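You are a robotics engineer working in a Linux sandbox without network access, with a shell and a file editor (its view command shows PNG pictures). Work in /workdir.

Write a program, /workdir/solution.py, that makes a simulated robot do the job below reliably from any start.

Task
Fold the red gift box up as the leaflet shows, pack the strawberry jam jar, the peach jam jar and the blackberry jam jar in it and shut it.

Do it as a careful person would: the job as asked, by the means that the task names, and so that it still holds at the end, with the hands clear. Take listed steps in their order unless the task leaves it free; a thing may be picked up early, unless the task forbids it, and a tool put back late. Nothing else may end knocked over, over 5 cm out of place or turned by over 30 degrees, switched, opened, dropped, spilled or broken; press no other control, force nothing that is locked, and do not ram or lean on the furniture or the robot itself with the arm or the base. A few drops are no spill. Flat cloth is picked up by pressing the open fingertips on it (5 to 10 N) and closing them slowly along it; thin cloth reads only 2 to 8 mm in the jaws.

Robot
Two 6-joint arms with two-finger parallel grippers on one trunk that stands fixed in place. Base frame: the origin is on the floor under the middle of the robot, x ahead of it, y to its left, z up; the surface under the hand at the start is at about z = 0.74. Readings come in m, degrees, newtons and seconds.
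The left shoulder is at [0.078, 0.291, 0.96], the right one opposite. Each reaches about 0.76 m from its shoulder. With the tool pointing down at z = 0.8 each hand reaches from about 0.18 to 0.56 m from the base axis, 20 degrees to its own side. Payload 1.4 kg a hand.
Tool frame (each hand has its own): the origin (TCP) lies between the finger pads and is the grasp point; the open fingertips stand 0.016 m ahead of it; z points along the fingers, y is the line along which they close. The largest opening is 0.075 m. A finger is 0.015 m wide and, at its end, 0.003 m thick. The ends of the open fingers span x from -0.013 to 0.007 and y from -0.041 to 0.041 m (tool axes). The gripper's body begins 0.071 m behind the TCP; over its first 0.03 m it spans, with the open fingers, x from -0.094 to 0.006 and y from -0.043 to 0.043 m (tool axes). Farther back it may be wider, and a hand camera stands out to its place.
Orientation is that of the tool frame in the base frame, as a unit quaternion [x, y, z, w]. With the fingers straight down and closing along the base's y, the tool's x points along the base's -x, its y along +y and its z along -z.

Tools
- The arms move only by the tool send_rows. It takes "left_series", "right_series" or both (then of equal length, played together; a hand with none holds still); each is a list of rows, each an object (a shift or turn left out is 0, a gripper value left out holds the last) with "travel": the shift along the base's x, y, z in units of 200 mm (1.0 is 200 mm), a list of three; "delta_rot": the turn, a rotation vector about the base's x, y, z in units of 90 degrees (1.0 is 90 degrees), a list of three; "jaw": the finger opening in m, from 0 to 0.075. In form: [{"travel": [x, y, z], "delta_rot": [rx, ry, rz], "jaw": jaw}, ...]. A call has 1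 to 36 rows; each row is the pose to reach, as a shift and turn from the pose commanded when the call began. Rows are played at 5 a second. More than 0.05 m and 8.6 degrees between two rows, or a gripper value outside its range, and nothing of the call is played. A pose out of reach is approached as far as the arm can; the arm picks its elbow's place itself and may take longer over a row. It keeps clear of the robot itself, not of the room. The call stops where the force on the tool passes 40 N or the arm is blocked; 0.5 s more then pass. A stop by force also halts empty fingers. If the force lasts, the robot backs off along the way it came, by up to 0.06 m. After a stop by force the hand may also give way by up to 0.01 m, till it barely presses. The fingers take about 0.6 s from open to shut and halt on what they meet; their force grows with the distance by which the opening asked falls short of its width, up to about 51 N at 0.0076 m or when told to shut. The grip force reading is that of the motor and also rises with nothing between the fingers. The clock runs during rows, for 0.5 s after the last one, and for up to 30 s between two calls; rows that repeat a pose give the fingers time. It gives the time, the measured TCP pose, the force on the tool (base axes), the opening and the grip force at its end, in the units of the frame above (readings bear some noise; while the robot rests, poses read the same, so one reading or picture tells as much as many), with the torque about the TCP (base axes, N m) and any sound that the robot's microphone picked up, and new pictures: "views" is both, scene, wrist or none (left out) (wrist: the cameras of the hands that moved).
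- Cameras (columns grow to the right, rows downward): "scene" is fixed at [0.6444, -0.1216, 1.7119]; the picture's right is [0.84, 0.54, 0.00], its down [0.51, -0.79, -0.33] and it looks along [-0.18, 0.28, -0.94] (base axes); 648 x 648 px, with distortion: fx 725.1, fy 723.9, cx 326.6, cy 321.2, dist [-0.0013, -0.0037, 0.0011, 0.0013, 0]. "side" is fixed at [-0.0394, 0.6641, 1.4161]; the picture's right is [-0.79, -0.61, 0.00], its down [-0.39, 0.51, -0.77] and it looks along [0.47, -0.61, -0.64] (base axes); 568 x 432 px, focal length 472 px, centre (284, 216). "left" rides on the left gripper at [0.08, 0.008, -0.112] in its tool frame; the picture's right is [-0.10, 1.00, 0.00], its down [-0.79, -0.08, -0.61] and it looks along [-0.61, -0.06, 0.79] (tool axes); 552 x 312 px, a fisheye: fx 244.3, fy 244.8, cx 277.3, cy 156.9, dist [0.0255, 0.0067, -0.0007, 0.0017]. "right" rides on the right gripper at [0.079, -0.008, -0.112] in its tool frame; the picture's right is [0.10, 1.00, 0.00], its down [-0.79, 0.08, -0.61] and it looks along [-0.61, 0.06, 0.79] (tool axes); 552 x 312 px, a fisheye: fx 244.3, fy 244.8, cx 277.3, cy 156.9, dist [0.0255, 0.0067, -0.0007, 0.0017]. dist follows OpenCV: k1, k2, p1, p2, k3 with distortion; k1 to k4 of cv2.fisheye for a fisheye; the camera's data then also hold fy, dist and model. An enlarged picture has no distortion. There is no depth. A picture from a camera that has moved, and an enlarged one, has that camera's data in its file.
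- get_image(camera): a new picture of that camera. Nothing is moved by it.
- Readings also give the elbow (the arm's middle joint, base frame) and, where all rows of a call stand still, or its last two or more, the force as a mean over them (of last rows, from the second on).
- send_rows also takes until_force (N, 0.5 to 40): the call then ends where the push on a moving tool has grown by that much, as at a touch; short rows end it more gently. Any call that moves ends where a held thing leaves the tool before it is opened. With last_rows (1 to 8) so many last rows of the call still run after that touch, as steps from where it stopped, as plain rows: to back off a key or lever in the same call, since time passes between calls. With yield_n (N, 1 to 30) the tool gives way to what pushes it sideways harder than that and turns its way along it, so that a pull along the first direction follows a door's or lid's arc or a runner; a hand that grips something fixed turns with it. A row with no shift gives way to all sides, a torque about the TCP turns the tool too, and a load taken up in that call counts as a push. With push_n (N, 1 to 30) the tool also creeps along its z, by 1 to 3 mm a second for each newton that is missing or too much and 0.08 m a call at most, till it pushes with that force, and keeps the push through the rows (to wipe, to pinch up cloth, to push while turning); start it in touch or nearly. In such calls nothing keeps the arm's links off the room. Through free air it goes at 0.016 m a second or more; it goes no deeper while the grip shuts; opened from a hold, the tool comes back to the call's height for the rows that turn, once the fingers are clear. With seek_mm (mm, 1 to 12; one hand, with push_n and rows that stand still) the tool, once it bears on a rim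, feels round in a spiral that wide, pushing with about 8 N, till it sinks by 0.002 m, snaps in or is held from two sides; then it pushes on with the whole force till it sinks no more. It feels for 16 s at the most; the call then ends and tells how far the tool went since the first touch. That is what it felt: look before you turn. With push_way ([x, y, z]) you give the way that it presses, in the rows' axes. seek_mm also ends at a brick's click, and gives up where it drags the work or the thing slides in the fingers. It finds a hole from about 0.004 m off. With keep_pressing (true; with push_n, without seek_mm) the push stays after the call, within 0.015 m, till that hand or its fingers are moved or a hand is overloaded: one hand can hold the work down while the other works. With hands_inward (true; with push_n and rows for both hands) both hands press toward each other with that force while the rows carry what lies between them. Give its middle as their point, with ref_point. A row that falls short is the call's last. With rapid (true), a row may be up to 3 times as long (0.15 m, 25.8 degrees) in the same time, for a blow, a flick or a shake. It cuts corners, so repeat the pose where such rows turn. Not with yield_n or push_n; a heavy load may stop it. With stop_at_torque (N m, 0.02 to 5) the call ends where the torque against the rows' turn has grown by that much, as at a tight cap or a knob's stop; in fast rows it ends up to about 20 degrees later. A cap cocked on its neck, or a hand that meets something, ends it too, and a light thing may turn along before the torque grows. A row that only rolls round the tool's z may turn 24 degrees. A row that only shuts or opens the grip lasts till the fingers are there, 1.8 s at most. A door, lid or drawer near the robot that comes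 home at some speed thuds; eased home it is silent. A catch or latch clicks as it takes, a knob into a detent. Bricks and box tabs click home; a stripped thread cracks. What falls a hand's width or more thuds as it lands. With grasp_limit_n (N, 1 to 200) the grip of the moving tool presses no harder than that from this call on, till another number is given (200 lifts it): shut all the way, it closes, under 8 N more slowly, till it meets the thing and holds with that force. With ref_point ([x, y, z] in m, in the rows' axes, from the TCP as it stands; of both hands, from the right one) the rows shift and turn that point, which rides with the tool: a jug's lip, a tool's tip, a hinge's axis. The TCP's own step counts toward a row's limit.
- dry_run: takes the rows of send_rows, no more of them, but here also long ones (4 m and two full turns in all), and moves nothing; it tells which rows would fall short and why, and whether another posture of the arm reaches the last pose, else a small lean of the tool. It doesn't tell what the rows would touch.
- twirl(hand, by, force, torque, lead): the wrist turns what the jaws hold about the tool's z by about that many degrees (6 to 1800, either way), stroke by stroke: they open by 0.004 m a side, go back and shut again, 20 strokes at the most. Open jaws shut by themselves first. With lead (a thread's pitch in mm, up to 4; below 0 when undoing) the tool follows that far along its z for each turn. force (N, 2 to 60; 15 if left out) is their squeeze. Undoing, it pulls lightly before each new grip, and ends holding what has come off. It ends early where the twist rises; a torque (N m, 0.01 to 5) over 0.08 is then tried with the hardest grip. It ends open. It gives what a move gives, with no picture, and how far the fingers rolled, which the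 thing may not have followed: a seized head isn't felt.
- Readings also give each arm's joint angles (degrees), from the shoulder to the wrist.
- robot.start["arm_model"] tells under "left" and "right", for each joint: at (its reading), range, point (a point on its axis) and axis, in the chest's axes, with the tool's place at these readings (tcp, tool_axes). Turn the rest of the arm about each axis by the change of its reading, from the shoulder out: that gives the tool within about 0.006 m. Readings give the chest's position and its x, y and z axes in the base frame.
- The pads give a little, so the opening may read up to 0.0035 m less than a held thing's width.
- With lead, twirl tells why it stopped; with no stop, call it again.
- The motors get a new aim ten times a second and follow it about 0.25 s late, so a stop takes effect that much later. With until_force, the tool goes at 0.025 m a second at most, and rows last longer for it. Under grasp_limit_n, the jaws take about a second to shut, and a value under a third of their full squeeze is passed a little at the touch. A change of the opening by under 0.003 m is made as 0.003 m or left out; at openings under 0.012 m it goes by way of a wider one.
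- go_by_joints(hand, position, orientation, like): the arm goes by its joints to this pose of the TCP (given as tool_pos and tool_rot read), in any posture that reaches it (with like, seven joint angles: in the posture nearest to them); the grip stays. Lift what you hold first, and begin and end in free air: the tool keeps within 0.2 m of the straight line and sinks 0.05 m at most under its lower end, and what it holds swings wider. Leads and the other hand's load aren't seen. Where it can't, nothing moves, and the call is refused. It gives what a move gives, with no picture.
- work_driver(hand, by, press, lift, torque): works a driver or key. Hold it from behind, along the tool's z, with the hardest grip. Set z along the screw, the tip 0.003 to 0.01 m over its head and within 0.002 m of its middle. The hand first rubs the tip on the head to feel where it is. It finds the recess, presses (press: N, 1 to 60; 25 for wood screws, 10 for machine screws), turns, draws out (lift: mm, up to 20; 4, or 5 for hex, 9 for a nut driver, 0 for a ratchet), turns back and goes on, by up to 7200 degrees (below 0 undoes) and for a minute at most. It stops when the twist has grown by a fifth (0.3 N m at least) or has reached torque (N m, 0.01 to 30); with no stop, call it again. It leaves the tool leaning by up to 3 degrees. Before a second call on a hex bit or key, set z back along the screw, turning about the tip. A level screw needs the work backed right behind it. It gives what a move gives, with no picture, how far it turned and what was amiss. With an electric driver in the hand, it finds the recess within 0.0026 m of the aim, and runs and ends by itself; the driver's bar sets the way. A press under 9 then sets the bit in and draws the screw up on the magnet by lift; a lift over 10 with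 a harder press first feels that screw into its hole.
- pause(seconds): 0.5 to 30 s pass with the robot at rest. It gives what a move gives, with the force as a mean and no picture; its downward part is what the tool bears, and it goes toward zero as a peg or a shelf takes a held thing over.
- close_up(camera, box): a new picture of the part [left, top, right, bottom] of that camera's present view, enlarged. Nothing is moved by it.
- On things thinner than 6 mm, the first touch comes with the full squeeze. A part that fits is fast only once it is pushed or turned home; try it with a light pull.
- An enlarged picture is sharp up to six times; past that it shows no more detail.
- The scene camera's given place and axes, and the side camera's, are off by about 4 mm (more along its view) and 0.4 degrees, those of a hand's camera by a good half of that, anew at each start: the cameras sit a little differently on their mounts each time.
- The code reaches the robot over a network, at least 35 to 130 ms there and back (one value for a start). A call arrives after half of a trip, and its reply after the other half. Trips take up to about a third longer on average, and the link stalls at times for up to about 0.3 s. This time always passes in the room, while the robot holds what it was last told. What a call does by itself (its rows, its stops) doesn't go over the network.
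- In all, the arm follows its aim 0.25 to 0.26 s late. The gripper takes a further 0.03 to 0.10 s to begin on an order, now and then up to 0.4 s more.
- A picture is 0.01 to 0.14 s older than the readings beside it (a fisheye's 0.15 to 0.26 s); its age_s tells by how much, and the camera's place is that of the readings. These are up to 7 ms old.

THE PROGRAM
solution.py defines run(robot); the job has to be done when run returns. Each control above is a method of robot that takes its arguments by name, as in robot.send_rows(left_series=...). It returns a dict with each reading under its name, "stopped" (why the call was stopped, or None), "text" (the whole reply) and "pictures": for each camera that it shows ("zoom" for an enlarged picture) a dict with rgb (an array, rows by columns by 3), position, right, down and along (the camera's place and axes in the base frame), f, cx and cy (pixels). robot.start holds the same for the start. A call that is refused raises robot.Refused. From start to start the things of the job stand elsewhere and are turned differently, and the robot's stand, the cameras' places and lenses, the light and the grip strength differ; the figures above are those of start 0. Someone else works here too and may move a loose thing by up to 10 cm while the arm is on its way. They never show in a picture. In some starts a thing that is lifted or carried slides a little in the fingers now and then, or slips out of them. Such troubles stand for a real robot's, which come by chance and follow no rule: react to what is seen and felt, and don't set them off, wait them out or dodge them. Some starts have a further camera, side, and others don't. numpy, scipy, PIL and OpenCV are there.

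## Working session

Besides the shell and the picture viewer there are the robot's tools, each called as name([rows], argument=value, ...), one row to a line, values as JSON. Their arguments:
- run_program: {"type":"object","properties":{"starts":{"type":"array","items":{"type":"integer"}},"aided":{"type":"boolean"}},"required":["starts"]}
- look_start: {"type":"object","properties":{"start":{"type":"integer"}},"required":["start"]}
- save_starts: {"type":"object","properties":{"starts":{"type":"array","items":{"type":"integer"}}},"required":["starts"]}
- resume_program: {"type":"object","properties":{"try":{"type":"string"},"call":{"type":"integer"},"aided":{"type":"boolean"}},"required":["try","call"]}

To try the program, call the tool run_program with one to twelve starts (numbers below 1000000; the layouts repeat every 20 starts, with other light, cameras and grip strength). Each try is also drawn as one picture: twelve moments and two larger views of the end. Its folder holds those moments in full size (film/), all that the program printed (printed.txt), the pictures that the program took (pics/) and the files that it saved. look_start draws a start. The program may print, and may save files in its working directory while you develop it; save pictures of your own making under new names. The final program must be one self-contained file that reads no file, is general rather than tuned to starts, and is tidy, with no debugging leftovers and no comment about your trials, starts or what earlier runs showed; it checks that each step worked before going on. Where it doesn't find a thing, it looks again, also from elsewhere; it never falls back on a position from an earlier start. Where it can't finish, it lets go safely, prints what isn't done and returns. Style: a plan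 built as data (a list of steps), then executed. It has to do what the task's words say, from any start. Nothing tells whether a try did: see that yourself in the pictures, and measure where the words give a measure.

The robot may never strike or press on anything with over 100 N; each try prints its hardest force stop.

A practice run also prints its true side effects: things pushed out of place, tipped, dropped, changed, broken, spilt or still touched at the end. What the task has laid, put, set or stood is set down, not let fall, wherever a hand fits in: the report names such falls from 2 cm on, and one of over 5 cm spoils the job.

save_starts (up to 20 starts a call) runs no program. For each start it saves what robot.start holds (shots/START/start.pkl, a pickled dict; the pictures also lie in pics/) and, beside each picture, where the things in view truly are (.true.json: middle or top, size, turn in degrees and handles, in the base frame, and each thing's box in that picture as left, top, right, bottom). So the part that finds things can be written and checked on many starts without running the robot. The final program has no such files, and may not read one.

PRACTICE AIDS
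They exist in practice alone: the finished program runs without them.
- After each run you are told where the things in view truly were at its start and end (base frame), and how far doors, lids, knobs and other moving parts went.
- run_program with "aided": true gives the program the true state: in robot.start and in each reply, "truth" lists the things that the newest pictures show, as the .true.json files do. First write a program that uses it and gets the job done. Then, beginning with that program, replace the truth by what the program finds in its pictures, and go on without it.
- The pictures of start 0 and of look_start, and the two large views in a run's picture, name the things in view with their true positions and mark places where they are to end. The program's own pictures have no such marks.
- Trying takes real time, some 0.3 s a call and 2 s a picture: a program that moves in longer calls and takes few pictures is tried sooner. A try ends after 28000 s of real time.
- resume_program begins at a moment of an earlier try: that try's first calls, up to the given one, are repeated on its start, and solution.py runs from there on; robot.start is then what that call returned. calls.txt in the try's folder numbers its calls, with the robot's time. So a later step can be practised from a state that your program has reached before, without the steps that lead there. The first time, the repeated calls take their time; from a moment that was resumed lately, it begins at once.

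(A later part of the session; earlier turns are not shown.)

```bash
cd /workdir; cat src/d_vision.py dev/aid.py
```

```text
# ---------------------------------------------------------------- pictures

def hues(rgb):
    """How much redder than green, and how much greener than blue."""
    r, g, b = np.moveaxis(rgb, -1, 0)
    return (r - g) / (r + g + 10), (g - b) / (g + b + 10)


def is_red(rgb):
    warm, yellow = hues(rgb)
    return (warm > 0.27) & (yellow < 0.2) & (rgb[..., 0] > 22)


def is_buff(rgb):
    """The colour of the table, and of the card's cut edges."""
    warm, yellow = hues(rgb)
    return (warm < 0.22) & (yellow > 0.06) & (rgb[..., 1] > 30)


def sample(image, pixels):
    pixels = np.asarray(pixels, 'f4')
    return cv2.remap(image.astype('f4'), pixels[..., 0], pixels[..., 1], cv2.INTER_LINEAR)


class View:
    """A picture and its camera's pose."""

    def __init__(self, picture, T=None):
        self.picture, self.is_on_hand = picture, picture.get('model') == 'fisheye'
        self.T = camera_pose(picture) if T is None else T
        self.rgb = cv2.GaussianBlur(picture['rgb'].astype('f4'), (0, 0), 0.8)
        self.evidence = is_red(self.rgb).astype('f4') - is_buff(self.rgb)
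        self.size = np.array(self.evidence.shape[::-1])

    def project(self, points, T=None):
        p, T = self.picture, self.T if T is None else T
        d = (np.reshape(points, (-1, 3)) - T[:3, 3]) @ T[:3, :3]
        k = p.get('dist')
        if self.is_on_hand:
            r = np.hypot(d[:, 0], d[:, 1]) + 1e-9
            t = np.arctan2(r, d[:, 2])
            xy = d[:, :2] * (t * np.polyval([*k[3::-1], 1], np.minimum(t * t, 2.5)) / r)[:, None]
        else:
            xy = d[:, :2] / np.maximum(d[:, 2:], 1)
            if k is not None:
                x, y = xy.T
                r2 = np.minimum(x * x + y * y, 2)
                g = 1 + r2 * (k[0] + r2 * k[1])
                xy = np.c_[x * g + 2 * k[2] * x * y + k[3] * (r2 + 2 * x * x),
                           y * g + k[2] * (r2 + 2 * y * y) + 2 * k[3] * x * y]
        return (xy * [p['f'], p.get('fy', p['f'])] + [p['cx'], p['cy']]).reshape(*np.shape(points)[:-1], 2)

    def from_above(self, image, xs, ys, z):
        """The image as a map of the level plane at z; index it by [x, y]."""
        gx, gy = np.meshgrid(xs, ys, indexing='ij')
        return sample(image, self.project(np.stack([gx, gy, np.full(gx.shape, z)], -1)))

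    def rims(self, placed):
        """The rims on the card's near and far faces, which way round they run, and where its thickness shows."""
        T = np.array(list(placed.values()))[OWNER]
        ends, normal = RIM @ T[:, :3, :3].swapaxes(1, 2) + T[:, None, :3, 3], T[:, :3, 2]
        sight = self.T[:3, 3] - ends[:, 0]
        side = np.sign((sight * normal).sum(1))
        up = (normal * side[:, None] * CARD / 2)[:, None]
        return ends + up, ends - up, side, (sight * np.cross(ends[:, 1] - ends[:, 0], normal)).sum(1) > 0

    def draw(self, placed):
        """What the camera would see: 1 + a panel's number where that is red, the negative on its cut edges."""
        near, far, _, shows = self.rims(placed)
        quads = np.clip(self.project(np.hstack([near, far[:, ::-1]])) * 8, -2e4, 2e4).round().astype('i4')
        distance = np.bincount(OWNER, norm(near[:, 0] - self.T[:3, 3], axis=1)) / np.bincount(OWNER)
        distance[0] = np.inf
        labels = np.zeros(self.evidence.shape, 'i2')
        for k in np.argsort(-distance).tolist():
            own = OWNER == k
            cv2.fillPoly(labels, quads[own & shows & ~CUT], k + 1, shift=3)
            cv2.fillPoly(labels, quads[own & shows & CUT], -k - 1, shift=3)
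            cv2.fillPoly(labels, quads[None, own, 0], k + 1, shift=3)
        return labels

    def likeness(self, placed):
        return self.evidence[self.draw(placed) > 0].sum()

    def borders(self, placed):
        """Where red should end in the picture: the panels, the pieces of rim, and the normals out of the red."""
        labels, (near, far, side, shows) = self.draw(placed), self.rims(placed)
        which = np.r_[np.flatnonzero(CUT | ~shows), np.flatnonzero(shows)]
        ends = np.vstack([near[CUT | ~shows], far[shows]])
        way = side[which] * np.r_[np.ones((CUT | ~shows).sum()), np.where(CUT[shows], -1, 1)]
        pixels = self.project(ends)
        along = pixels[:, 1] - pixels[:, 0]
        normals = unit(along)[:, ::-1] * [-1, 1] * way[:, None]
        across = (pixels.mean(1)[:, None] + normals[:, None] * np.array([-3, -1.2, 1.5, 2.5])[:, None]).round()
        seen = labels[tuple(np.clip(across, 0, self.size - 1).astype(int).T[::-1])].T
        good = ((seen[:, :2] > 0).all(1) & (seen[:, 2:] <= 0).all(1) & (abs(seen[:, 1:3]).T == OWNER[which] + 1).any(0)
                & (abs(across - self.size / 2) < self.size / 2 - 2).all((1, 2)) & (norm(along, axis=1) > 2))
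        return OWNER[which[good]], ends[good], normals[good]

    def find_borders(self, ends, normals, reach, T=None):
        """Look along the normals for where red card ends; tells also where it is found, and where it should be."""
        steps, rows = np.arange(-reach - 3, reach + 3.01, 0.5), np.arange(len(ends))
        pixels = self.project(ends, T)
        colours = np.mean([sample(self.rgb, (pixels[:, 0] * t + pixels[:, 1] * (1 - t))[:, None]
                                  + normals[:, None] * steps[:, None]) for t in (0.1, 0.3, 0.5, 0.7, 0.9)], axis=0)
        redness, red, buff = colours[..., 0] - colours[..., 1], is_red(colours), is_buff(colours)
        drop = (redness[:, 5:-7] - redness[:, 7:-5]) / (abs(redness[:, :-12]) + 8)
        score = np.where(red[:, 1:-11] & (buff[:, 10:-2] | buff[:, 12:]), drop * (1 - 0.3 * abs(steps[6:-6]) / reach), 0)
        best = np.clip(score.argmax(1), 1, score.shape[1] - 2)
        before, peak, after = (drop[rows, best + k] for k in (-1, 0, 1))
        nudge = 0.25 * (before - after) / np.minimum(before - 2 * peak + after, -1e-6)
        found = (score[rows, best] > 0.08) & (abs(nudge) < 0.8)
        in_sight = (red | buff)[:, len(steps) // 2 + np.array([-5, 5])].all(1)
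        return self.project(ends.mean(1), T) + normals * (steps[6 + best] + nudge)[:, None], found, in_sight


def locate_camera(view, B, reaches, spread):
    """The camera's true pose, from the outline of the flat blank at B; also how many edge points agree."""
    x, (_, ends, normals) = np.zeros(6), view.borders(frames(FLAT, B))
    for reach in reaches:
        if len(ends) < 30:
            return view.T, 0
        seen, found, _ = view.find_borders(ends, normals, reach, view.T @ twist(x))
        if found.sum() < 30:
            return view.T, 0

        def misses(x):
            return ((view.project(ends.mean(1), view.T @ twist(x)) - seen) * normals).sum(1)[found]
        x, miss, _ = solve_robustly(misses, x, reach / 5, spread)
    return view.T @ twist(x), int((abs(miss) < 0.6).sum())


def search_box(view, angles, around=None):
    """The rough place (x, y, yaw) of the box with these folds, anywhere on the table or around a place."""
    cell, size = 5, 321
    centre = np.array([400.0, 150.0]) if around is None else around[:2]
    xs, ys = (c + cell * (np.arange(size) - size // 2) for c in centre)
    evidence = view.from_above(view.evidence, xs, ys, TABLE)
    reach = 70 if around is None else 28
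    best = (-np.inf, None)
    for yaw in np.arange(-180, 180, 4.0) if around is None else around[2] + np.arange(-48, 49, 4.0):
        shape = view.from_above(view.draw(frames(angles, on_table(*centre, yaw))) > 0, xs[90:-90], ys[90:-90], TABLE)
        score = cv2.matchTemplate(evidence, shape, cv2.TM_CCORR)[90 - reach:91 + reach, 90 - reach:91 + reach]
        cells = np.unravel_index(score.argmax(), score.shape)
        if score.max() > best[0]:
            best = (score.max(), np.r_[centre + cell * (np.array(cells) - reach), yaw])
    return best[1]


class Fit:
    """The box's place and folds, fitted to pictures.

    doubts gives each fold's spread; former gives what a fold was before it was worked on, as it may still be so.
    """

    def __init__(self, views, place, angles, doubts, former):
        self.views, self.names = views, list(angles)
        self.mean = self.x = np.r_[place, list(angles.values())]
        self.spread = np.r_[12, 12, 6, [doubts[name] for name in angles]]
        one = np.eye(len(self.x))
        for k in (0, 1, 2, 0, 1):
            self.scan(one[k] * self.spread, [0.15, 0.3, 0.5, 0.75, 1, 1.4])
        self.refine(6, 4)
        undone = np.r_[0, 0, 0, [former.get(name, angle) - angle for name, angle in angles.items()]]
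        for root in ('front', 'back', 'outerL', 'outerR'):
            self.scan(undone * [False, False, False, *(root in lineage(name) for name in angles)],
                      np.linspace(0.2, 1, 5), both_ways=False)
        for k in np.flatnonzero(self.spread[3:] > 5) + 3:
            self.scan(one[k] * (self.mean + undone - self.x) * (undone != 0), np.linspace(0.1, 1, 10), both_ways=False)
            self.scan(one[k] * self.spread, [0.3, 0.6, 0.9, 1.3, 1.8])
        self.refine(6, 4, 3)

    def shape(self, x):
        return dict(zip(self.names, x[3:])), on_table(*x[:3])

    def scan(self, way, amounts, both_ways=True):
        """Try changes of the unknowns along a way, and keep the one at which the red areas match best."""
        def worth(x):
            return (sum(view.likeness(frames(*self.shape(x))) for view in self.views)
                    - 90 * np.log1p(((x - self.mean) / self.spread) ** 2).sum())
        if way.any():
            self.x = max(self.x + np.outer([0, *amounts, *(-a for a in amounts if both_ways)], way), key=worth)

    def refine(self, *reaches):
        """Least squares on the borders of the red; notes the share of them that are found, and what stays in doubt.

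        The last three unknowns are a small shift of a hand's camera.
        """
        hangs_on = np.array([[name in lineage(panel) for name in self.names] for panel in PANELS])
        count, spread = len(self.x), np.r_[self.spread, 1, 1, 1]
        for reach in reaches:
            start, (angles, B) = np.r_[self.x, 0, 0, 0], self.shape(self.x)
            placed, rows, in_sight = frames(angles, B), [np.zeros((0, count + 5))], 0
            for view in self.views:
                panels, ends, normals = view.borders(placed)
                if not len(ends):
                    continue
                slack = reach * (1.7 if view.is_on_hand else 1)
                seen, found, visible = view.find_borders(ends, normals, np.round(slack))
                points = ends.mean(1)
                motions = [X + 0 * points, Y + 0 * points, np.cross(Z, points - B[:3, 3]) * np.radians(1)]
                for k, name in enumerate(self.names):
                    T, panel = placed[name], PANELS[name]
                    swing = np.cross(T[:3, :3] @ panel.axis, points - apply(T, panel.crease))
                    motions.append(swing * np.radians(1) * hangs_on[panels, k, None])
                motions += [axis * view.is_on_hand + 0 * points for axis in (X, Y, Z)]
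                u = view.project(points)
                slopes = ((view.project(points + np.array(motions) / 10) - u) * normals).sum(2).T * 10
                rows.append(np.c_[((u - seen) * normals).sum(1), np.full(len(u), slack / 4), slopes][found])
                in_sight += (visible | found).sum()
            miss, scale, slopes = np.split(np.vstack(rows), [1, 2], axis=1)
            mean = np.r_[np.where(abs(self.x - self.mean) < 2 * self.spread, self.mean, self.x), 0, 0, 0]
            x, miss, doubts = solve_robustly(lambda x: miss[:, 0] + slopes @ (x - start), start, scale[:, 0], spread, mean)
            self.x = x[:count]
        self.angles, self.B = self.shape(self.x)
        self.share, self.doubts = len(miss) / max(in_sight, 25), dict(zip(self.names, doubts[3:]))


JAR_WIDTH, JAR_HEIGHT = 42.0, 35.0
LID_HUES = {'strawberry': (-12, 39), 'peach': (41, 88), 'blackberry': (-120, -15)}


def find_lid(view, name, around, reach):
    """The middle of a jar's dotted lid, at the height of the point around and within reach of it; or None."""
    xs, ys = (c + np.arange(-reach - 26, reach + 27.0) for c in around[:2])
    rgb = view.from_above(view.picture['rgb'], xs, ys, around[2])
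    light = cv2.GaussianBlur(np.log(rgb[..., 1:].sum(2) + 20), (0, 0), 1.1)
    xx, yy, xy = (cv2.Sobel(light, -1, *order) / 4 for order in ((2, 0), (0, 2), (1, 1)))
    dots = -(xx + yy) / 2 - 1.5 * np.hypot((xx - yy) / 2, xy) > 0.010
    dotted = cv2.dilate(dots.astype('f4'), cv2.getStructuringElement(cv2.MORPH_ELLIPSE, (5, 5)))
    warm, yellow = hues(cv2.GaussianBlur(rgb, (0, 0), 3))
    hued = (np.digitize(np.degrees(np.arctan2(yellow, warm)), LID_HUES[name]) == 1) & (np.hypot(warm, yellow) > 0.05)
    radius = np.hypot(*np.mgrid[-26:27, -26:27])
    disc, ring = radius < 20, abs(radius - 24) < 2.5
    kernel = disc / disc.sum() - 0.3 * ring / ring.sum()
    score = cv2.matchTemplate(dotted * hued, kernel.astype('f4'), cv2.TM_CCORR)
    if score.max() < 0.5:
        return None
    middle = around + np.r_[np.unravel_index(score.argmax(), score.shape), reach] - reach
    away = unit((middle - view.T[:3, 3]) * [1, 1, 0])
    ways = np.array([rot(Z, angle) @ away for angle in range(-110, 111, 5)])
    trials = middle + np.array(list(product(np.arange(-3, 3.1, 0.5), np.arange(-3, 3.1, 0.5), [0])))
    inside, outside = (sample(view.rgb, view.project(trials[:, None] + r * ways)) for r in (19.8, 22.2))
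    return trials[norm((inside - outside).mean(1), axis=1).argmax()]


# ---- development harness: truth instead of pictures, a log of every call, saved states for resuming
import pickle, os, sys, inspect
TN={'front wall':'front','back wall':'back','lid':'lid','tuck flap':'tuck'}
for e,w in (('L','left'),('R','right')):
    TN.update({f'{w} front ear':'front ear'+e,f'{w} back ear':'back ear'+e,f'{w} lid wing':'wing'+e,f'{w} outer wall':'outer'+e,f'{w} wall top':'top'+e,f'{w} inner wall':'inner'+e})
class Spy:
    def __init__(s,robot):
        s.r=robot; s.start=robot.start; s.Refused=robot.Refused; s.n=0; s.ang={}; s.B=None; s.jars={}; s.z=(0,0); s.clock=0; s.job=None; s.log=open('log.txt','w'); s.shown={}; s.k=0; s.step=0; s.D=None; s.fresh={}; s.see(robot.start)
    def see(s,r):
        s.clock=r.get('clock',s.clock)
        for t in r.get('truth',[]):
            n=t['name']
            if n=='red gift box': s.B0=on_table(t['centre'][0]*1e3,t['centre'][1]*1e3,t['yaw']); s.B=None if s.D is None else s.D@s.B0; s.z=(t['centre'][2]*1e3-741,t['tilt'])
            elif n[13:] in TN: s.ang[TN[n[13:]]]=t['now']; s.fresh[TN[n[13:]]]=s.n
            elif 'jam' in n and s.D is not None: s.jars[n.split()[0]]=(apply(s.D,np.array(t['centre'])*1e3+JAR_HEIGHT/2*Z),t['tilt'])
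    def __getattr__(s,name):
        f=getattr(s.r,name)
        def call(**k):
            r=f(**k); s.n+=1; s.see(r); s.last=r
            odd={x:r[x] for x in r if not x.startswith(('left_','right_','chest','arm_m')) and x not in ('text','clock','pictures','truth','stops so far') and 'joints allow' not in x and r[x]}
            if odd: s.say('   !!',str(odd)[:230])
            return r
        return call
    def say(s,*a): print(*a,file=s.log,flush=True)
    def report(s,hands):
        if any(f.function=='calibrate' for f in inspect.stack(0)): return
        job=s.job; st=[f for f in inspect.stack(0)[2:] if f.function not in ('move','play','<module>','run','main','_run_code','_run_module_as_main','swing','grip','perform','_perform','work_through','go')]
        name='/'.join(f.function for f in st[:2][::-1]); i=lambda v:','.join('%.0f'%x for x in v); out=[f'{s.n} {s.clock:.0f}s {name}']
        B=s.B if s.B is not None else job.B
        if B is not None and job.B is not None:
            for h in hands:
                a=job.arms[h]; out.append(f"{h[0]}({i(apply(inv(B)@a.now,TIP))}) e({i(B[:3,:3].T@(apply(a.now,TIP)-apply(a.aim,TIP)))}) g{a.gap:.1f}"+(f" S{s.last[h+'_grasp_force']:.0f}" if a.gap>a.row.jaw+2 else '')+(f" r({i(B[:3,:3].T@w)})" if abs(w:=turn_of(a.now[:3,:3]@a.aim[:3,:3].T)).max()>2.5 else ''))
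            for k,v in s.ang.items():
                if abs(v-s.shown.get(k,0))>0.9: out.append(f'{k.replace(" ","")}={v:.0f}'); s.shown[k]=v
            d=np.r_[place_of(inv(job.B)@B),s.z]
            if abs(d).max()>1.6: out.append('box '+i(d))
            for k,(p,t) in s.jars.items():
                if norm(p-s.shown.get(k,p))>1.5: out.append(f'{k[:5]}({i(apply(inv(B),p))})t{t}')
                if k not in s.shown or norm(p-s.shown[k])>1.5: s.shown[k]=p
        s.say(*out)
def spy_on(job):
    spy=job.robot; spy.job=job
_play=Rig.play
def play(self,plans,*a,**k):
    try: return _play(self,plans,*a,**k)
    finally: self.robot.report(list(plans))
Rig.play=play
SAVE=True
_Fit=Fit.__init__
def fit_init(self,views,place,angles,doubts,former): self.given=(place,dict(angles),doubts,former); _Fit(self,views,place,angles,doubts,former); Fit.last=self
Fit.__init__=fit_init
_look=Job.look
def look(job):
    spy=job.robot; n=spy.n
    try: _look(job)
    finally:
        F=Fit.last
        if spy.D is None and job.B is not None: spy.D=job.B@inv(spy.B0); spy.B=job.B
        if spy.B is not None:
            e=place_of(inv(spy.B)@F.B); bad={k:v-spy.ang.get(k,0) for k,v in F.angles.items() if spy.fresh.get(k,0)>n and abs(v-spy.ang.get(k,0))>(12 if k[:3] in ('top','inn') and 'top'+k[-1] in F.angles else 6)}
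            odd=bad or abs(e).max()>3 or F.share<.64 or spy.n-n>2
            if odd: spy.say('   LOOK',spy.n,e.round(1),'%.2f'%F.share,*[f'{k}:{spy.ang.get(k,0):.0f}{v:+.0f}' for k,v in bad.items()],'calls',spy.n-n)
            if SAVE and (odd or len(job.angles)>2): pickle.dump(dict(views=[({**v.picture,'rgb':cv2.imencode('.jpg',v.picture['rgb'],[cv2.IMWRITE_JPEG_QUALITY,97,cv2.IMWRITE_JPEG_SAMPLING_FACTOR,cv2.IMWRITE_JPEG_SAMPLING_FACTOR_444])[1]},v.T) for v in F.views],guess=F.given,masks=[np.packbits(v.evidence!=0) for v in F.views],B=spy.B,ang=dict(spy.ang),fresh=[k for k in spy.ang if spy.fresh.get(k,0)>n],jars=dict(spy.jars),step=spy.step),open('look%03d.pkl'%spy.n,'wb'))
Job.look=look
_find_lid=find_lid
def find_lid(view,name,around,reach):
    p=_find_lid(view,name,around,reach); spy=SPY[0]
    if name in spy.jars: spy.say('   LID',name,reach,view.picture.get('model'),None if p is None else (p-spy.jars[name][0]).round(1))
    return p
SPY=[None]; STOP=[]
class Halt(BaseException): pass
_perform=perform
def perform(job,step):
    spy=job.robot; spy.job=job; SPY[0]=spy; spy.step=[k for k,st in enumerate(PLAN) if any(step is x for x in st)][0]
    if any(w in step.what if isinstance(w,str) else w==spy.step for w in STOP): raise Halt
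    spy.say('##',spy.step,step.what,job.B is not None and place_of(job.B).round())
    def action(*a):
        try: step.action(*a)
        except Trouble as t:
            import traceback; where='/'.join(f'{f.name}' for f in traceback.extract_tb(t.__traceback__)[1:]); spy.say('TROUBLE',t,where); snap(job,'trouble'); raise
    _perform(job,step._replace(action=action))
    if not is_finished(job,step): spy.say('UNFINISHED',{k:round(v) for k,v in job.angles.items()})
    if spy.step>0 or 'left' in step.what: mark(job)
def go(job,first=0):
    try:
        for k in range(first,len(PLAN)):
            if left:=work_through(job,PLAN[k]): job.robot.say('GIVE UP'); return give_up(job,left[:1])
        job.robot.say('FINISHED'); print('finished')
    except Halt: pass
    finally: snap(job,'end',half=130)
def snap(job,name,camera='scene',half=190):
    spy=job.robot; spy.k+=1; v=View(spy.get_image(camera=camera)['pictures'][camera]); rgb=v.picture['rgb']
    if half and job.B is not None:
        u=v.project(apply(job.B,[0,20,50]))[0]; w=half*v.picture['f']/norm(v.T[:3,3]-job.B[:3,3]); size=np.array(rgb.shape[1::-1])-1
        rgb=spy.close_up(camera=camera,box=[int(x) for x in (*np.clip(u-w,0,size),*np.clip(u+w,0,size))])['pictures']['zoom']['rgb']
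    cv2.imwrite(f'p{spy.n:03d}_{name}_{camera}.png',rgb[...,::-1])
def key(r): return '/workdir/dev/state/n%.1f_%.0f.pkl'%(r['clock'],sum(r['left_joint angles'])+sum(r['right_joint angles']))
def pack(x):
    if isinstance(x,tuple) and hasattr(x,'_fields'): return ('NT',type(x).__name__,[pack(v) for v in x])
    if isinstance(x,dict): return {k:pack(v) for k,v in x.items()}
    return [pack(v) for v in x] if isinstance(x,list) else x
def unpack(x):
    if isinstance(x,tuple) and len(x)==3 and isinstance(x[0],str) and x[0]=='NT': return globals()[x[1]](*map(unpack,x[2]))
    if isinstance(x,dict): return {k:unpack(v) for k,v in x.items()}
    return [unpack(v) for v in x] if isinstance(x,list) else x
def mark(job,name=''):
    spy=job.robot; r=spy.pause(seconds=0.5)
    arms={h:{**a.__dict__,'chain':a.chain.__dict__} for h,a in job.arms.items()}
    d=dict(job={k:v for k,v in job.__dict__.items() if k not in ('robot','rig','room','arms','so_far_so_good')},room=job.room.__dict__,arms=arms,rig={k:v for k,v in job.rig.__dict__.items() if k not in ('robot','arms')},spy={k:getattr(spy,k) for k in 'n ang B B0 D jars shown step'.split()})
    pickle.dump(pack(d),open(key(r),'wb')); spy.say('MARK',name,spy.n,r['clock'])
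def restore(robot,file=None):
    spy=Spy(robot); d=unpack(pickle.load(open(file or key(robot.start),'rb'))); spy.__dict__.update(d['spy'])
    spy.start=pickle.load(open('/workdir/shots/10/start.pkl','rb')); job=Job(spy); job.__dict__.update(d['job']); job.room.__dict__.update(d['room']); job.rig.__dict__.update(d['rig'])
    for h,a in job.arms.items():
        x=d['arms'][h]; a.chain.__dict__.update(x.pop('chain')); a.__dict__.update(x)
    spy.job=job; SPY[0]=spy; job.so_far_so_good=lambda:True; return job
```

```bash
cd /workdir; cat dev/x5.py dev/x6.py dev/x2.py dev/ed.py dev/st.py dev/dry3.py; ls runs | tail -12; ls runs/084_start10 | head -20
```

```text
def show(job,tag,e=-1):
    spy=job.robot; a=spy.ang; E=END[e]; o,t,i=(a.get(k+E,0) for k in ('outer','top','inner')); arm=job.arms[HAND_AT[e]]
    fr=lambda k:'%s=%.1f%s'%(k,a.get(k,0),'' if spy.fresh.get(k,0)>=spy.n else '?')
    tilt=np.degrees(np.arcsin(np.clip((inv(spy.B)@arm.now)[2,1],-1,1)))
    spy.say('  >>',tag,fr('outer'+E),fr('top'+E),'sum %.1f off %.2f'%(t+i,6.5*sin(t)+57*sin(180-t-i)),fr('front'),fr('back'),fr('lid'),'g%.2f S%.1f tilt %.1f clicks %d'%(arm.gap,arm.squeeze,tilt,job.rig.clicks))
def both(job):
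    job.rig.play({h:[a.row] for h,a in job.arms.items()},views='both')
def roll_only(job,e):
    hand, outer = HAND_AT[e], 'outer' + END[e]
    job.approach(hand, raised(backed(before_roll(e, job.angles[outer]), 45), 35))
    start = before_roll(e, job.angles[outer]); both(job); show(job,'start',e)
    job.move(hand, [backed(start, 40), start], speed=12, rest=0)
    job.move(hand, [rising(e, angle) for angle in (22, 30, 40, 55, 70, 80, 88) if angle > job.angles[outer] - 8], speed=8); show(job,'risen',e)
    job.holds[hand] = Hold('side', leaves=side_folds(e, 52, 53, 60))
    for tilt, gap, lap, inward, down in ((60, 46, 15, 2.5, 2), (25, 46, 18, 1.5, 2), (10, 43, 20, 1, 1.5),
                                         (0, 30, 28, 0, 1), (0, 20, 33, 0, 0)):
        job.move(hand, [prop(e, 89, tilt, gap, lap, 28, inward, down)], speed=4, rest=1)
    both(job); show(job,'gap20',e)
def run(robot):
    job=restore(robot); e=-1; h='left'
    for a in job.arms.values(): a.squeeze=0
    take_lid(job,1)
    job.move('right',[on_lid_edge(1,back,2,0,np.interp(back,[65,90],[0,1.5]),6) for back in np.linspace(job.angles['back'],90,6)],speed=6)
    job.angles.update(back=88,lid=3,front=83)
    roll_only(job,e)
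    def m(tag,aim,**k):
        job.move(h,[aim],speed=4,**k); show(job,tag)
    m('rock',prop(e,97,-7,9,36,jaw=0),grasp_limit_n=200); both(job); show(job,'seen')
    job.rig.grip(h,0,14); show(job,'relax14')
    m('down5',prop(e,97,-7,9,36,down=5,jaw=0))
    job.rig.grip(h,0,7); show(job,'relax7')
    m('down11',prop(e,97,-7,9,36,down=11,jaw=0))
    if not job.rig.clicks:
        m('rock12',prop(e,97,-12,9,36,down=11,jaw=0))
        m('unrock',on_side(e,11))
        m('out',prop(e,88,4,9,36,down=11,jaw=0))
        job.rig.grip(h,0,2); show(job,'relax2')
        m('rock',prop(e,97,-7,9,36,down=11,jaw=0))
    snap(job,'end',half=130)
def run(robot):
    go(Job(Spy(robot)))
def sub(f,a,b,n=1):
    f='/workdir/src/'+f+'.py'; s=open(f).read(); assert a in s,(f,a); open(f,'w').write(s.replace(a,b) if n==0 else s.replace(a,b,n))
def between(f,a,b,new):
    f='/workdir/src/'+f+'.py'; s=open(f).read(); i=s.index(a); j=s.index(b,i) if b else len(s); open(f,'w').write(s[:i]+new+s[j:])
# offline: job=state(clock) restores a marked state
exec(open('/workdir/dev/pre.py').read())
_src=open('/workdir/dev/aid.py').read(); exec(_src[_src.index('def pack('):_src.index('def mark(')])
def state(clock):
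    f=sorted(glob.glob('/workdir/dev/state/n%s*pkl'%clock),key=os.path.getmtime)[-1]; d=unpack(pickle.load(open(f,'rb')))
    class R: start=pickle.load(open('/workdir/shots/10/start.pkl','rb')); Refused=KeyboardInterrupt
    job=Job(R); job.__dict__.update(d['job']); job.room.__dict__.update(d['room']); job.rig.__dict__.update(d['rig']); job.truth=d['spy']
    for h,a in job.arms.items():
        x=d['arms'][h]; a.chain.__dict__.update(x.pop('chain')); a.__dict__.update(x)
    return job
# offline dry run on an ideal robot.  usage: [S=start] dry3.py [state clock]
import sys,os,glob,time
os.chdir('/tmp'); exec(open('/workdir/solution.py').read())
N=os.environ.get('S','10'); L=pickle.load(open(f'/workdir/runs/066_start{N}/log.pkl','rb')); st=L['start']
import json; st['truth']=[t for f in glob.glob(f'/workdir/shots/{N}/pics/*.true.json') for t in json.load(open(f))['things'] if 'now' not in t]
if len(sys.argv)>1:
    F=sorted(glob.glob('/workdir/dev/state/n%s*pkl'%sys.argv[1]),key=os.path.getmtime)[-1]; key=lambda r:F if r is st else '/tmp/dry.pkl'
else: key=lambda r:'/tmp/dry.pkl'
class Rb:
    start=st; Refused=KeyboardInterrupt; t=0.
    def send_rows(s,**k):
        s.t+=0.6+0.2*len(k.get('left_series') or k['right_series']); return dict(st,stopped=None,clock=s.t,truth=[],text='')
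    def get_image(s,camera): return dict(pictures={**st['pictures'],**L['scene']['pictures']})
    def close_up(s,**k): return dict(pictures=L['zoom']['pictures'] if s.t<9 and not hasattr(s,'z') else dict(zoom=L['scene']['pictures']['scene']))
    def go_by_joints(s,**k): return dict(st,clock=s.t,truth=[])
    def pause(s,**k): return dict(st,clock=s.t,truth=[])
Arm.read=lambda s,r:None if hasattr(s,'q') else s.__dict__.update(q=np.array(r[s.side+'_joint angles'],float)[JOINTS],gap=75,squeeze=np.nan)
snap=lambda *a,**k:None; _expect=expect; expect=lambda f,t:None if 'fingers' in t or 'roll over' in t else _expect(f,t)
W={}; PLAN[0][1:]=[]; real_look=Job.look; Job.look=lambda job:real_look(job) if job.B is None else None
real_jar=Job.look_for_jar
def jar(job,name): rb.z=1; return job.room.jars[name] if name in job.room.jars else real_jar(job,name)
Job.look_for_jar=jar; lid0=find_lid; find_lid=lambda v,n,a,r:a if r==60 else lid0(v,n,a,r)
def play(self,plans,*a,**k):
    job=self.robot.job
    name='/'.join(f.function for f in [f for f in inspect.stack(0)[1:] if f.function not in ('move','play','<module>','run','main','swing','grip','perform','action')][:2][::-1]); name=str(self.robot.step)+name
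    for h,rows in plans.items():
        sp=Space(job,h); arm=job.arms[h]; w=W.setdefault((name,h[0]),{})
        for row in rows[::2]:
            H,Lk=arm.body(row.q,max(row.jaw,40*('jar' in name))); d=dict(joint=arm.chain.margin(row.q),trunk=sp.from_trunk(row.q,row.jaw),room=min(job.room.clearance(H).min(),job.room.clearance(Lk).min()-42),arms=min(t.query(P)[0].min()-a-b for t,a in zip([o[0] for o in sp.obstacles],(0,42)) for P,b in ((H,0),(Lk,42)))-20)
            for x,v in d.items(): w[x]=min(w.get(x,999),round(v))
    r=_play(self,plans,*a,**k)
    for h in plans: a=job.arms[h]; a.q=a.row.q; a.gap=max(a.row.jaw,40 if self.robot.step==6 and h=='right' else 2.5) if a.row.jaw or 'lift_flap' not in name else 58
    self.clicks+=1; self.robot.last=st; return r
Rig.play=play; rb=Rb(); t0=time.process_time()
try: run(rb)
finally:
    for k,w in W.items():
        bad={x:v for x,v in w.items() if v<2}
        if bad: print(*k,bad,end='; ')
    print(); T=open('log.txt').read().split('\n'); print(*[b.split()[1]+b[b.index('['):].strip().replace(' ','') for a,b in zip([l for l in T if l[:2]=='##'],[l for l in T if l[:2]=='##'][1:]) if 'move the box' in a and '[' in b])
    print('sim %.0f s, cpu %.0f s'%(rb.t,time.process_time()-t0))
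083_start16
083_start17
083_start7
084_start0
084_start10
084_start11
084_start13
084_start16
084_start17
084_start2
084_start7
085_start13
calls.txt
film
film.png
log.txt
look208.pkl
look212.pkl
look228.pkl
look232.pkl
look249.pkl
look254.pkl
look262.pkl
look267.pkl
look271.pkl
look276.pkl
look280.pkl
look296.pkl
look302.pkl
look307.pkl
look315.pkl
look320.pkl
```

```bash
cd /workdir; cut -c1-220 runs/085_start13/log.txt; sed -n '/## 5 roll the right/,/## 6 take the straw/p' runs/084_start10/log.txt | cut -c1-200
```

```text
324 588s let_go/release r(46,-46,35) e(1,1,-0) g2.4 S55 box 1,-2,-0,1,0
325 590s let_go/release r(45,-45,36) e(-1,3,1) g27.5 front=83 box 0,-2,-0,0,0
326 591s approach/let_go r(75,-46,81) e(-1,1,0) g27.5 box 0,-2,-0,0,0
327 595s approach/travel r(139,115,101) e(3,2,-6) g63.5 box 0,-2,-0,0,0
   LOOK 329 [-0.3  2.   0.1] 0.91 outerL:20-9 calls 2
330 597s take_lid r(63,106,74) e(-1,-0,-0) g63.5 box 0,-2,-0,0,0
331 600s take_lid r(60,81,90) e(-1,1,-1) g14.6 back=66 box -1,-8,-3,0,0
332 602s take_lid/pinch r(61,76,92) e(-1,-0,1) g2.4 S29 outerR=20 back=70 lid=6 box 1,-6,-1,1,0
333 604s  r(60,51,97) e(-2,-3,3) g2.4 S28 back=85 box 2,-8,-0,1,0
334 606s approach/travel l(-134,-14,96) e(-0,1,1) g75.1 box 2,-8,-0,1,0
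337 608s roll_only/both l(-134,-14,96) e(-0,2,1) g75.1 r(60,51,96) e(-2,-3,3) g2.4 S28 box 0,-2,-0,1,0
  >> start outerL=19.2 topL=50.8 sum 70.3 off 58.70 front=83.3? back=85.5 lid=5.7 g75.10 S0.1 tilt -22.7 clicks 0
338 610s roll_only l(-115,-4,24) e(2,-2,1) g75.1 frontearL=91 box 0,-2,-0,1,0
339 614s roll_only l(-77,-3,87) e(3,-1,3) g75.1 outerL=90 backearL=90 box 0,-3,-0,1,0
  >> risen outerL=90.4 topL=50.5 sum 70.0 off 58.58 front=83.3? back=85.5? lid=5.7 g75.10 S0.1 tilt -63.0 clicks 0
340 616s roll_only l(-83,-4,64) e(2,-4,-3) g46.4 frontearL=92 box 1,-4,1,0,0
341 618s roll_only l(-73,-5,53) e(2,-4,-2) g46.4 outerL=90 innerL=27 topL=69 box 1,-3,1,1,0
342 620s roll_only l(-83,-4,54) e(-10,8,7) g42.7 r(1,-2,8) frontearL=87 outerL=80 innerL=50 backearL=87 lid=8 box 1,3,-3,2,1
343 622s roll_only l(-79,-0,41) e(2,10,5) g29.2 frontearL=91 outerL=88 innerL=71 topL=72 backearL=89 wingR=-2 box 3,3,-2,0,0
344 624s roll_only l(-84,-2,35) e(2,9,5) g17.3 frontearL=89 outerL=90 innerL=77 topL=87 box 3,3,-2,0,0
345 624s roll_only/both l(-84,-2,35) e(2,9,5) g20.0 r(59,51,96) e(2,1,3) g2.4 S29 outerL=89 innerL=75 topL=85 box 3,3,-2,0,0
  >> gap20 outerL=88.6 topL=85.4 sum 160.6 off 25.41 front=83.2 back=85.5? lid=7.4 g20.00 S0.3 tilt -0.5 clicks 0
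346 627s m l(-88,-3,35) e(1,8,8) g10.0 S55 outerL=90 innerL=109 topL=71 backearL=90 box 4,3,-2,0,0
  >> rock outerL=90.5 topL=70.9 sum 180.1 off 6.04 front=83.1 back=85.5? lid=7.3 g10.00 S54.8 tilt 5.3 clicks 0
347 627s both l(-88,-3,35) e(1,8,8) g10.0 S55 r(58,51,96) e(2,1,2) g2.4 S28 box 4,3,-2,0,0
  >> seen outerL=90.5 topL=71.0 sum 180.1 off 6.05 front=83.1 back=85.5? lid=7.3 g10.00 S54.8 tilt 5.3 clicks 0
348 629s  l(-88,-3,35) e(0,8,8) g10.8 S17 innerL=108 topL=73 box 4,3,-2,0,0
  >> relax14 outerL=90.4 topL=72.6 sum 180.2 off 6.00 front=83.1 back=85.5? lid=7.3 g10.80 S17.0 tilt 6.4 clicks 0
349 630s m l(-88,-2,35) e(0,9,8) g10.8 S17 box 4,3,-2,0,0
  >> down5 outerL=90.4 topL=72.7 sum 180.2 off 6.01 front=83.1 back=85.5? lid=7.3 g10.80 S17.1 tilt 6.5 clicks 0
350 632s  l(-89,-2,34) e(0,9,7) g11.3 S8 innerL=101 topL=79 box 4,3,-2,0,0
  >> relax7 outerL=90.4 topL=79.2 sum 180.3 off 6.09 front=83.1 back=85.5? lid=7.3 g11.30 S8.0 tilt 6.5 clicks 0
   !! {'heard': 'click'}
351 633s m l(-88,-2,32) e(0,9,5) g11.6 S9 front=85 lid=7 box 4,3,-2,0,0
  >> down11 outerL=90.4 topL=79.5 sum 180.4 off 5.99 front=84.6 back=85.5? lid=6.8 g11.60 S9.1 tilt 6.5 clicks 1
## 5 roll the right side wall in and lock it [382. 196. -97.]
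448 819s let_go/release r(62,57,97) e(0,0,-0) g2.3 S30 box 1,-3,-1,0,0
449 821s let_go/release r(61,56,98) e(0,-1,1) g27.4 lid=-1 box 1,-3,-1,1,0
450 822s approach/let_go r(134,66,129) e(-0,2,-1) g27.4 back=88 box 1,-3,-1,1,0
451 827s approach/travel r(134,-16,96) e(2,0,-0) g74.9 box 1,-3,-1,1,0
454 830s build_side/roll_side r(116,-3,23) e(-0,0,0) g74.9 frontearR=88
455 834s build_side/roll_side r(81,-3,86) e(1,-1,0) g74.9 outerR=84 backearR=89 box 0,0,-0,2,1
456 836s build_side/roll_side r(87,-9,59) e(3,-4,-8) g46.2 frontearR=90 outerR=81
457 838s build_side/roll_side r(72,-9,53) e(-1,-4,-2) g46.2 outerR=89 innerR=31 topR=68
458 840s build_side/roll_side r(70,-9,47) e(-2,-4,-0) g43.2 outerR=90 innerR=35 topR=78 backearR=90
459 841s build_side/roll_side r(77,-7,38) e(-2,-2,2) g30.0 innerR=43 topR=98
460 842s build_side/roll_side r(81,-6,37) e(-2,1,7) g20.1 innerR=57 topR=99
461 844s roll_side/squeeze_side r(80,-9,45) e(-6,-1,18) g16.8 S50 r(-2,3,-1) frontearR=93 innerR=70 topR=91 backearR=93 innerL=100 topL=81 box -1,2,1,5,3
462 846s roll_side/squeeze_side r(85,-7,40) e(-4,1,12) g11.2 S50 frontearR=92 innerR=101 topR=71 innerL=101 topL=79 box -2,2,1,1,0
463 847s roll_side/squeeze_side r(85,-8,43) e(-3,3,16) g9.2 S50 frontearR=90 innerR=112 topR=68 backearR=90 box -3,4,2,3,2
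464 849s roll_side/squeeze_side r(86,-7,39) e(-4,1,12) g8.3 S50 innerR=119 topR=60 box -3,3,1,0,0
465 850s squeeze_side/pinch r(86,-7,39) e(-4,1,12) g8.9 S8 box -3,3,1,0,0
466 852s build_side/roll_side r(86,-7,39) e(-5,1,11) g8.9 S8 box -3,3,1,0,0
   !! {'heard': 'click'}
467 854s build_side/lock_side r(85,-8,32) e(-5,0,4) g9.6 S8 innerR=98 topR=82 box -3,3,1,0,0
468 855s build_side/lock_side r(86,-8,31) e(-5,1,4) g8.9 S27 box -3,3,1,0,0
MARK  469 856.5
## 6 move the box to where the hands can work on it [378. 195. -98.]
470 858s let_go/release l(-88,-4,27) e(-1,-0,-1) g8.9 S29 box -3,3,1,0,0
471 860s let_go/release l(-89,-4,27) e(-1,-0,-0) g34.0 outerL=90 box -3,3,1,1,0
472 861s park/let_go l(-87,-29,76) e(1,2,0) g34.0 box -3,3,1,1,0
473 865s park/travel l(-319,-192,225) e(2,-2,1) g34.0 back=89 box -3,3,1,1,0
474 870s bring/carry r(87,-7,32) e(-2,-2,-1) g8.9 S26 box 88,18,14,1,1
475 871s let_go/release r(87,-7,31) e(-2,-1,-1) g34.0 innerR=97 box -4,2,1,0,0
476 873s bring/let_go r(89,-32,78) e(-1,1,-2) g34.0 box -4,2,1,0,0
MARK  479 874.3
## 6 take the strawberry jam jar [384. 106. -84.]
```

```bash
cd /workdir; sed -n '/## 6 take the straw/,$p' runs/084_start10/log.txt | cut -c1-190 | head -90; ls runs/084_start10/*.png runs/085_start13/*.png
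```

```text
## 6 take the strawberry jam jar [384. 106. -84.]
   LID strawberry 45 None [-0.1  1.1  0.5]
481 878s take_jar/travel r(354,-136,73) e(0,0,-1) g60.1
   LID strawberry 60 fisheye [ 0.4 -0.4  0.5]
483 880s action/take_jar r(355,-133,21) e(-0,3,2) g60.1
484 882s take_jar/settle r(355,-135,19) e(0,0,-0) g60.1
485 884s take_jar/pinch r(355,-136,18) e(-0,-0,-1) g40.3 S29
486 885s action/take_jar r(355,-133,76) e(-0,3,-3) g40.3 S29 straw(352,-130,96)t0
MARK  487 886.4
## 6 stand the strawberry jam jar in the box [384. 106. -84.]
488 891s approach/travel r(82,-14,89) e(2,-1,-8) g40.3 S29 straw(79,-14,110)t1
491 894s action/set_jar r(48,-1,60) e(-2,-0,-0) g40.3 S29 straw(44,-1,82)t0
492 897s action/set_jar r(45,4,28) e(-7,6,12) g40.3 S29 lid=0 box -2,1,0,5,5 straw(41,4,50)t2
493 898s set_jar/open_and_rise r(44,6,27) e(-8,8,11) g52.1 box -2,1,0,5,5 straw(40,9,42)t5
494 900s set_jar/open_and_rise r(51,-6,85) e(-1,1,-2) g52.1 lid=-2 tuck=18 box -1,7,-1,1,0 straw(42,-1,38)t0
495 903s action/set_jar r(198,-19,97) e(2,0,-1) g52.1 box -1,7,-1,0,0
   LID strawberry 45 None [-0.3  2.7  0.5]
MARK  497 903.9
## 6 take the peach jam jar [384. 106. -84.]
   LID peach 45 None None
   LID peach 550 radial None
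500 909s views_all_round/travel l(-197,-46,253) e(0,-2,-1) g34.0 box -1,7,-1,0,0
   LID peach 550 fisheye None
502 914s views_all_round/travel l(-445,-124,224) e(-1,-2,-0) g34.0 box -1,7,-1,0,0
   LID peach 550 radial None
504 918s views_all_round/travel r(399,-97,254) e(-1,0,1) g52.1 box -1,7,-1,0,0
   LID peach 550 fisheye [ 0.9 -0.1  0.5]
   LID peach 45 None [-0.1  1.4  0.5]
507 922s take_jar/travel r(347,-58,74) e(-0,4,0) g60.4 box -1,7,-1,0,0
   LID peach 60 fisheye [-0.1 -0.1  0.5]
509 924s action/take_jar r(347,-60,20) e(0,3,2) g60.4 box -1,7,-1,0,0
510 925s take_jar/settle r(347,-61,18) e(0,1,-0) g60.4 box -1,7,-1,0,0
511 927s take_jar/pinch r(347,-61,18) e(0,1,-1) g40.3 S29 box -1,7,-1,0,0
512 929s action/take_jar r(347,-62,75) e(0,-0,-4) g40.3 S29 box -1,7,-1,0,0 peach(345,-60,96)t0
MARK  513 929.8
## 6 stand the peach jam jar in the box [384. 106. -84.]
514 934s approach/travel r(84,-20,91) e(3,-0,-5) g40.3 S29 box -1,7,-1,0,0 peach(82,-20,112)t1
517 938s action/set_jar r(-0,-4,58) e(0,1,-2) g40.3 S29 box -3,5,-3,0,0 straw(42,-0,38)t0 peach(-2,-4,78)t0
518 941s action/set_jar r(-5,1,22) e(-11,7,5) g40.3 S29 box -3,6,-3,3,3 straw(42,1,40)t3 peach(-8,1,42)t3
519 942s set_jar/open_and_rise r(-6,2,21) e(-12,8,4) g52.1 box -3,6,-3,3,3 peach(-8,2,40)t3
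520 944s set_jar/open_and_rise r(6,-8,87) e(1,-0,0) g52.1 box -1,8,-3,0,0 straw(42,-0,38)t0 peach(-5,-5,38)t0
521 947s action/set_jar r(195,-13,97) e(-1,-0,-1) g52.1 box -1,8,-3,0,0
   LID peach 45 None [-0.2  1.9  0.5]
MARK  523 948.2
## 6 take the blackberry jam jar [391. 108. -85.]
   LID blackberry 45 None None
   LID blackberry 550 radial None
526 953s views_all_round/travel l(-193,-62,254) e(0,0,0) g34.0 box -1,8,-3,0,0
   LID blackberry 550 fisheye None
528 958s views_all_round/travel l(-436,-154,224) e(-1,-1,-1) g34.0 box -1,8,-3,0,0
   LID blackberry 550 radial None
530 962s views_all_round/travel r(405,-84,253) e(-1,0,-0) g52.1 box -1,8,-3,0,0
   LID blackberry 550 fisheye [3.  0.8 0.5]
   LID blackberry 45 None [-0.5  1.3  0.5]
533 966s take_jar/travel r(337,23,73) e(1,0,-1) g60.4 box -1,8,-3,0,0
   LID blackberry 60 fisheye [-0.  -0.2  0.5]
535 968s action/take_jar r(337,25,18) e(1,2,0) g60.4 box -1,8,-3,0,0
536 971s take_jar/pinch r(337,23,17) e(1,1,-1) g40.3 S29 box -1,8,-3,0,0
537 972s action/take_jar r(336,25,77) e(1,3,-1) g40.3 S29 box -1,8,-3,0,0 black(335,26,98)t0
MARK  538 973.3
## 6 stand the blackberry jam jar in the box [391. 108. -85.]
539 977s approach/travel r(82,-19,90) e(2,-1,-6) g40.3 S29 box -1,8,-3,0,0 black(80,-19,112)t1
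542 982s action/set_jar r(-51,-1,54) e(-0,-0,-6) g40.3 S29 tuck=15 black(-53,-1,76)t0
543 983s set_jar/settle r(-53,1,68) e(-3,2,9) g40.3 S29 black(-55,1,90)t1
544 984s set_jar/settle r(-52,-0,67) e(-2,-0,7) g40.3 S29 black(-54,-0,88)t0
545 985s set_jar/settle r(-52,-1,64) e(-2,-0,4) g40.3 S29 black(-54,-1,86)t0
546 988s action/set_jar r(-49,-0,22) e(-6,0,6) g40.3 S28 peach(-6,-4,38)t0 black(-52,-0,44)t1
547 990s set_jar/open_and_rise r(-48,-3,21) e(-5,0,5) g52.1 box -1,3,-1,0,0 peach(-5,-4,38)t0 black(-52,-1,38)t0
548 992s set_jar/open_and_rise r(-42,-6,94) e(0,-1,8) g52.5 box -1,4,-2,0,0
549 995s action/set_jar r(194,-13,98) e(0,-1,1) g52.5 box -1,4,-2,0,0
   LID blackberry 45 None None
   LID blackberry 550 radial None
552 1000s views_all_round/travel l(-188,-74,252) e(1,-2,-2) g34.0 box -1,4,-2,0,0
   LID blackberry 550 fisheye None
554 1005s views_all_round/travel l(-427,-172,224) e(1,-1,0) g34.0 box -1,4,-2,0,0
   LID blackberry 550 radial None
556 1009s views_all_round/travel r(412,-71,254) e(1,2,1) g52.5 box -1,4,-2,0,0
   LID blackberry 550 fisheye None
558 1014s views_all_round/travel r(652,-171,227) e(2,2,3) g52.5 box -1,4,-2,0,0
   LID blackberry 550 radial None
TROUBLE the blackberry jam jar is not in sight set_jar/look_for_jar/expect
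UNFINISHED {'front': 89, 'tuck': 14, 'back': 89, 'lid': -1, 'innerR': 97, 'innerL': 96, 'back earR': 90, 'front earR': 90, 'outerR': 91, 'topR': 85, 'back earL': 90, 'front earL': 90, 'outer
MARK  564 1016.7
## 6 take the blackberry jam jar [402. 111. -90.]
   LID blackberry 550 radial None
566 1022s views_all_round/travel l(-190,-74,253) e(-0,-2,-0) g34.0
   LID blackberry 550 fisheye None
568 1027s views_all_round/travel l(-429,-172,223) e(-1,-1,-1) g34.0
   LID blackberry 550 radial None
570 1032s views_all_round/travel r(413,-73,254) e(1,-0,-0) g52.5
runs/084_start10/film.png
runs/084_start10/p395_trouble_scene.png
runs/084_start10/p561_trouble_scene.png
runs/084_start10/p575_trouble_scene.png
runs/084_start10/p589_trouble_scene.png
runs/084_start10/p603_trouble_scene.png
runs/084_start10/p617_trouble_scene.png
runs/084_start10/p624_end_scene.png
runs/085_start13/film.png
runs/085_start13/p353_end_scene.png
```

```bash
cd /workdir; sed -n '/## 6 take the straw/,$p' runs/084_start17/log.txt | cut -c1-250 | grep -v "views_all_round\|LID.*None$" | head -60; cat dev/pre.py
```

```text
## 6 take the strawberry jam jar [383.  96. -84.]
   LID strawberry 550 fisheye [ 0.1 -1.2  0.5]
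   LID strawberry 550 radial [-1.9  0.3  0.5]
   LID strawberry 45 None [-1.9  1.8  0.5]
598 1087s take_jar/travel r(286,-200,73) e(1,1,-1) g59.9
   LID strawberry 60 fisheye [-0.4 -1.2  0.5]
   !! {'right hand out of reach, approached as far as the arm can': "row 2 (row 2: the arm would meet the robot's body; short by 0.009 m and 0.0 degrees)"}
600 1088s action/take_jar r(285,-201,59) e(0,0,0) g59.9
TROUBLE right hand out of reach, approached as far as the arm can take_jar/move/play/play
603 1090s let_go/release r(284,-199,59) e(-1,2,-1) g75.1
604 1092s recover/let_go r(301,-201,108) e(-2,3,-4) g75.1
UNFINISHED {'front': 90, 'tuck': 16, 'back': 89, 'lid': -1, 'innerR': 97, 'innerL': 96, 'back earR': 90, 'front earR': 90, 'outerR': 91, 'topR': 85, 'back earL': 90, 'front earL': 90, 'outerL': 91, 'topL': 84}
MARK  607 1093.7
## 6 take the strawberry jam jar [383.  96. -84.]
   LID strawberry 550 fisheye [-0.4 -2.2  0.5]
   LID strawberry 550 radial [-1.9  0.3  0.5]
   LID strawberry 45 None [-1.9  1.8  0.5]
621 1122s take_jar/travel r(284,-200,73) e(-2,1,-1) g59.9
   LID strawberry 60 fisheye [-0.4 -1.2  0.5]
   !! {'right hand out of reach, approached as far as the arm can': "row 2 (row 2: the arm would meet the robot's body; short by 0.006 m and 0.0 degrees)"}
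623 1123s action/take_jar r(285,-202,56) e(0,0,0) g59.9
TROUBLE right hand out of reach, approached as far as the arm can take_jar/move/play/play
626 1125s let_go/release r(283,-199,56) e(-2,3,-0) g75.1
627 1126s recover/let_go r(301,-199,105) e(-2,5,-3) g75.1
UNFINISHED {'front': 90, 'tuck': 16, 'back': 89, 'lid': -1, 'innerR': 97, 'innerL': 96, 'back earR': 90, 'front earR': 90, 'outerR': 91, 'topR': 85, 'back earL': 90, 'front earL': 90, 'outerL': 90, 'topL': 84}
MARK  630 1128.0
## 6 take the strawberry jam jar [383.  96. -84.]
   LID strawberry 550 fisheye [-0.4 -2.2  0.5]
   LID strawberry 550 radial [-1.9  0.3  0.5]
   LID strawberry 45 None [-1.9  1.8  0.5]
644 1156s take_jar/travel r(286,-200,72) e(0,1,-2) g59.9
   LID strawberry 60 fisheye [-0.4 -1.2  0.5]
   !! {'right hand out of reach, approached as far as the arm can': "row 2 (row 2: the arm would meet the robot's body; short by 0.006 m and 0.0 degrees)"}
646 1157s action/take_jar r(286,-201,55) e(0,0,0) g59.9
TROUBLE right hand out of reach, approached as far as the arm can take_jar/move/play/play
649 1159s let_go/release r(284,-198,56) e(-2,3,0) g75.1
650 1160s recover/let_go r(301,-199,106) e(-4,4,-1) g75.1
UNFINISHED {'front': 90, 'tuck': 16, 'back': 89, 'lid': -1, 'innerR': 97, 'innerL': 96, 'back earR': 90, 'front earR': 90, 'outerR': 91, 'topR': 85, 'back earL': 90, 'front earL': 90, 'outerL': 90, 'topL': 84}
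MARK  653 1162.2
## 6 take the strawberry jam jar [383.  96. -84.]
   LID strawberry 550 fisheye [-0.9 -1.7  0.5]
   LID strawberry 550 radial [-1.9  0.3  0.5]
   LID strawberry 45 None [-1.9  1.8  0.5]
667 1190s take_jar/travel r(285,-200,74) e(-1,1,1) g59.9
   LID strawberry 60 fisheye [-0.4 -1.2  0.5]
   !! {'right hand out of reach, approached as far as the arm can': "row 5 (row 5: the arm would meet the robot's body; short by 0.003 m and 0.0 degrees)"}
669 1192s action/take_jar r(287,-200,23) e(0,0,0) g59.9
TROUBLE right hand out of reach, approached as far as the arm can take_jar/move/play/play
672 1194s let_go/release r(286,-197,23) e(-1,3,-0) g75.1
673 1196s recover/let_go r(304,-198,71) e(-1,4,-4) g75.1
UNFINISHED {'front': 90, 'tuck': 16, 'back': 89, 'lid': -1, 'innerR': 97, 'innerL': 96, 'back earR': 90, 'front earR': 90, 'outerR': 91, 'topR': 85, 'back earL': 90, 'front earL': 90, 'outerL': 90, 'topL': 84}
MARK  676 1197.2
## 6 take the strawberry jam jar [383.  96. -84.]
   LID strawberry 550 fisheye [-0.4 -2.2  0.5]
   LID strawberry 550 radial [-1.9  0.3  0.5]
   LID strawberry 45 None [-1.9  1.8  0.5]
690 1225s take_jar/travel r(286,-201,73) e(0,-0,-0) g59.9
   LID strawberry 60 fisheye [-0.4 -1.2  0.5]
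   !! {'right hand out of reach, approached as far as the arm can': "row 3 (row 3: the arm would meet the robot's body; short by 0.007 m and 0.0 degrees)"}
692 1227s action/take_jar r(286,-201,46) e(0,0,0) g59.9
import pickle,glob,time,sys,json,os
exec(''.join(open(f).read() for f in sorted(glob.glob('/workdir/src/[a-y]_*.py')))); exec(open('/workdir/dev/looks.py').read())
np.set_printoptions(precision=1,suppress=True,linewidth=200)
def things(k,cam='scene'): return {t['name']:t for f in glob.glob(f'/workdir/shots/{k}/pics/*{cam}.true.json') for t in json.load(open(f))['things']}
```

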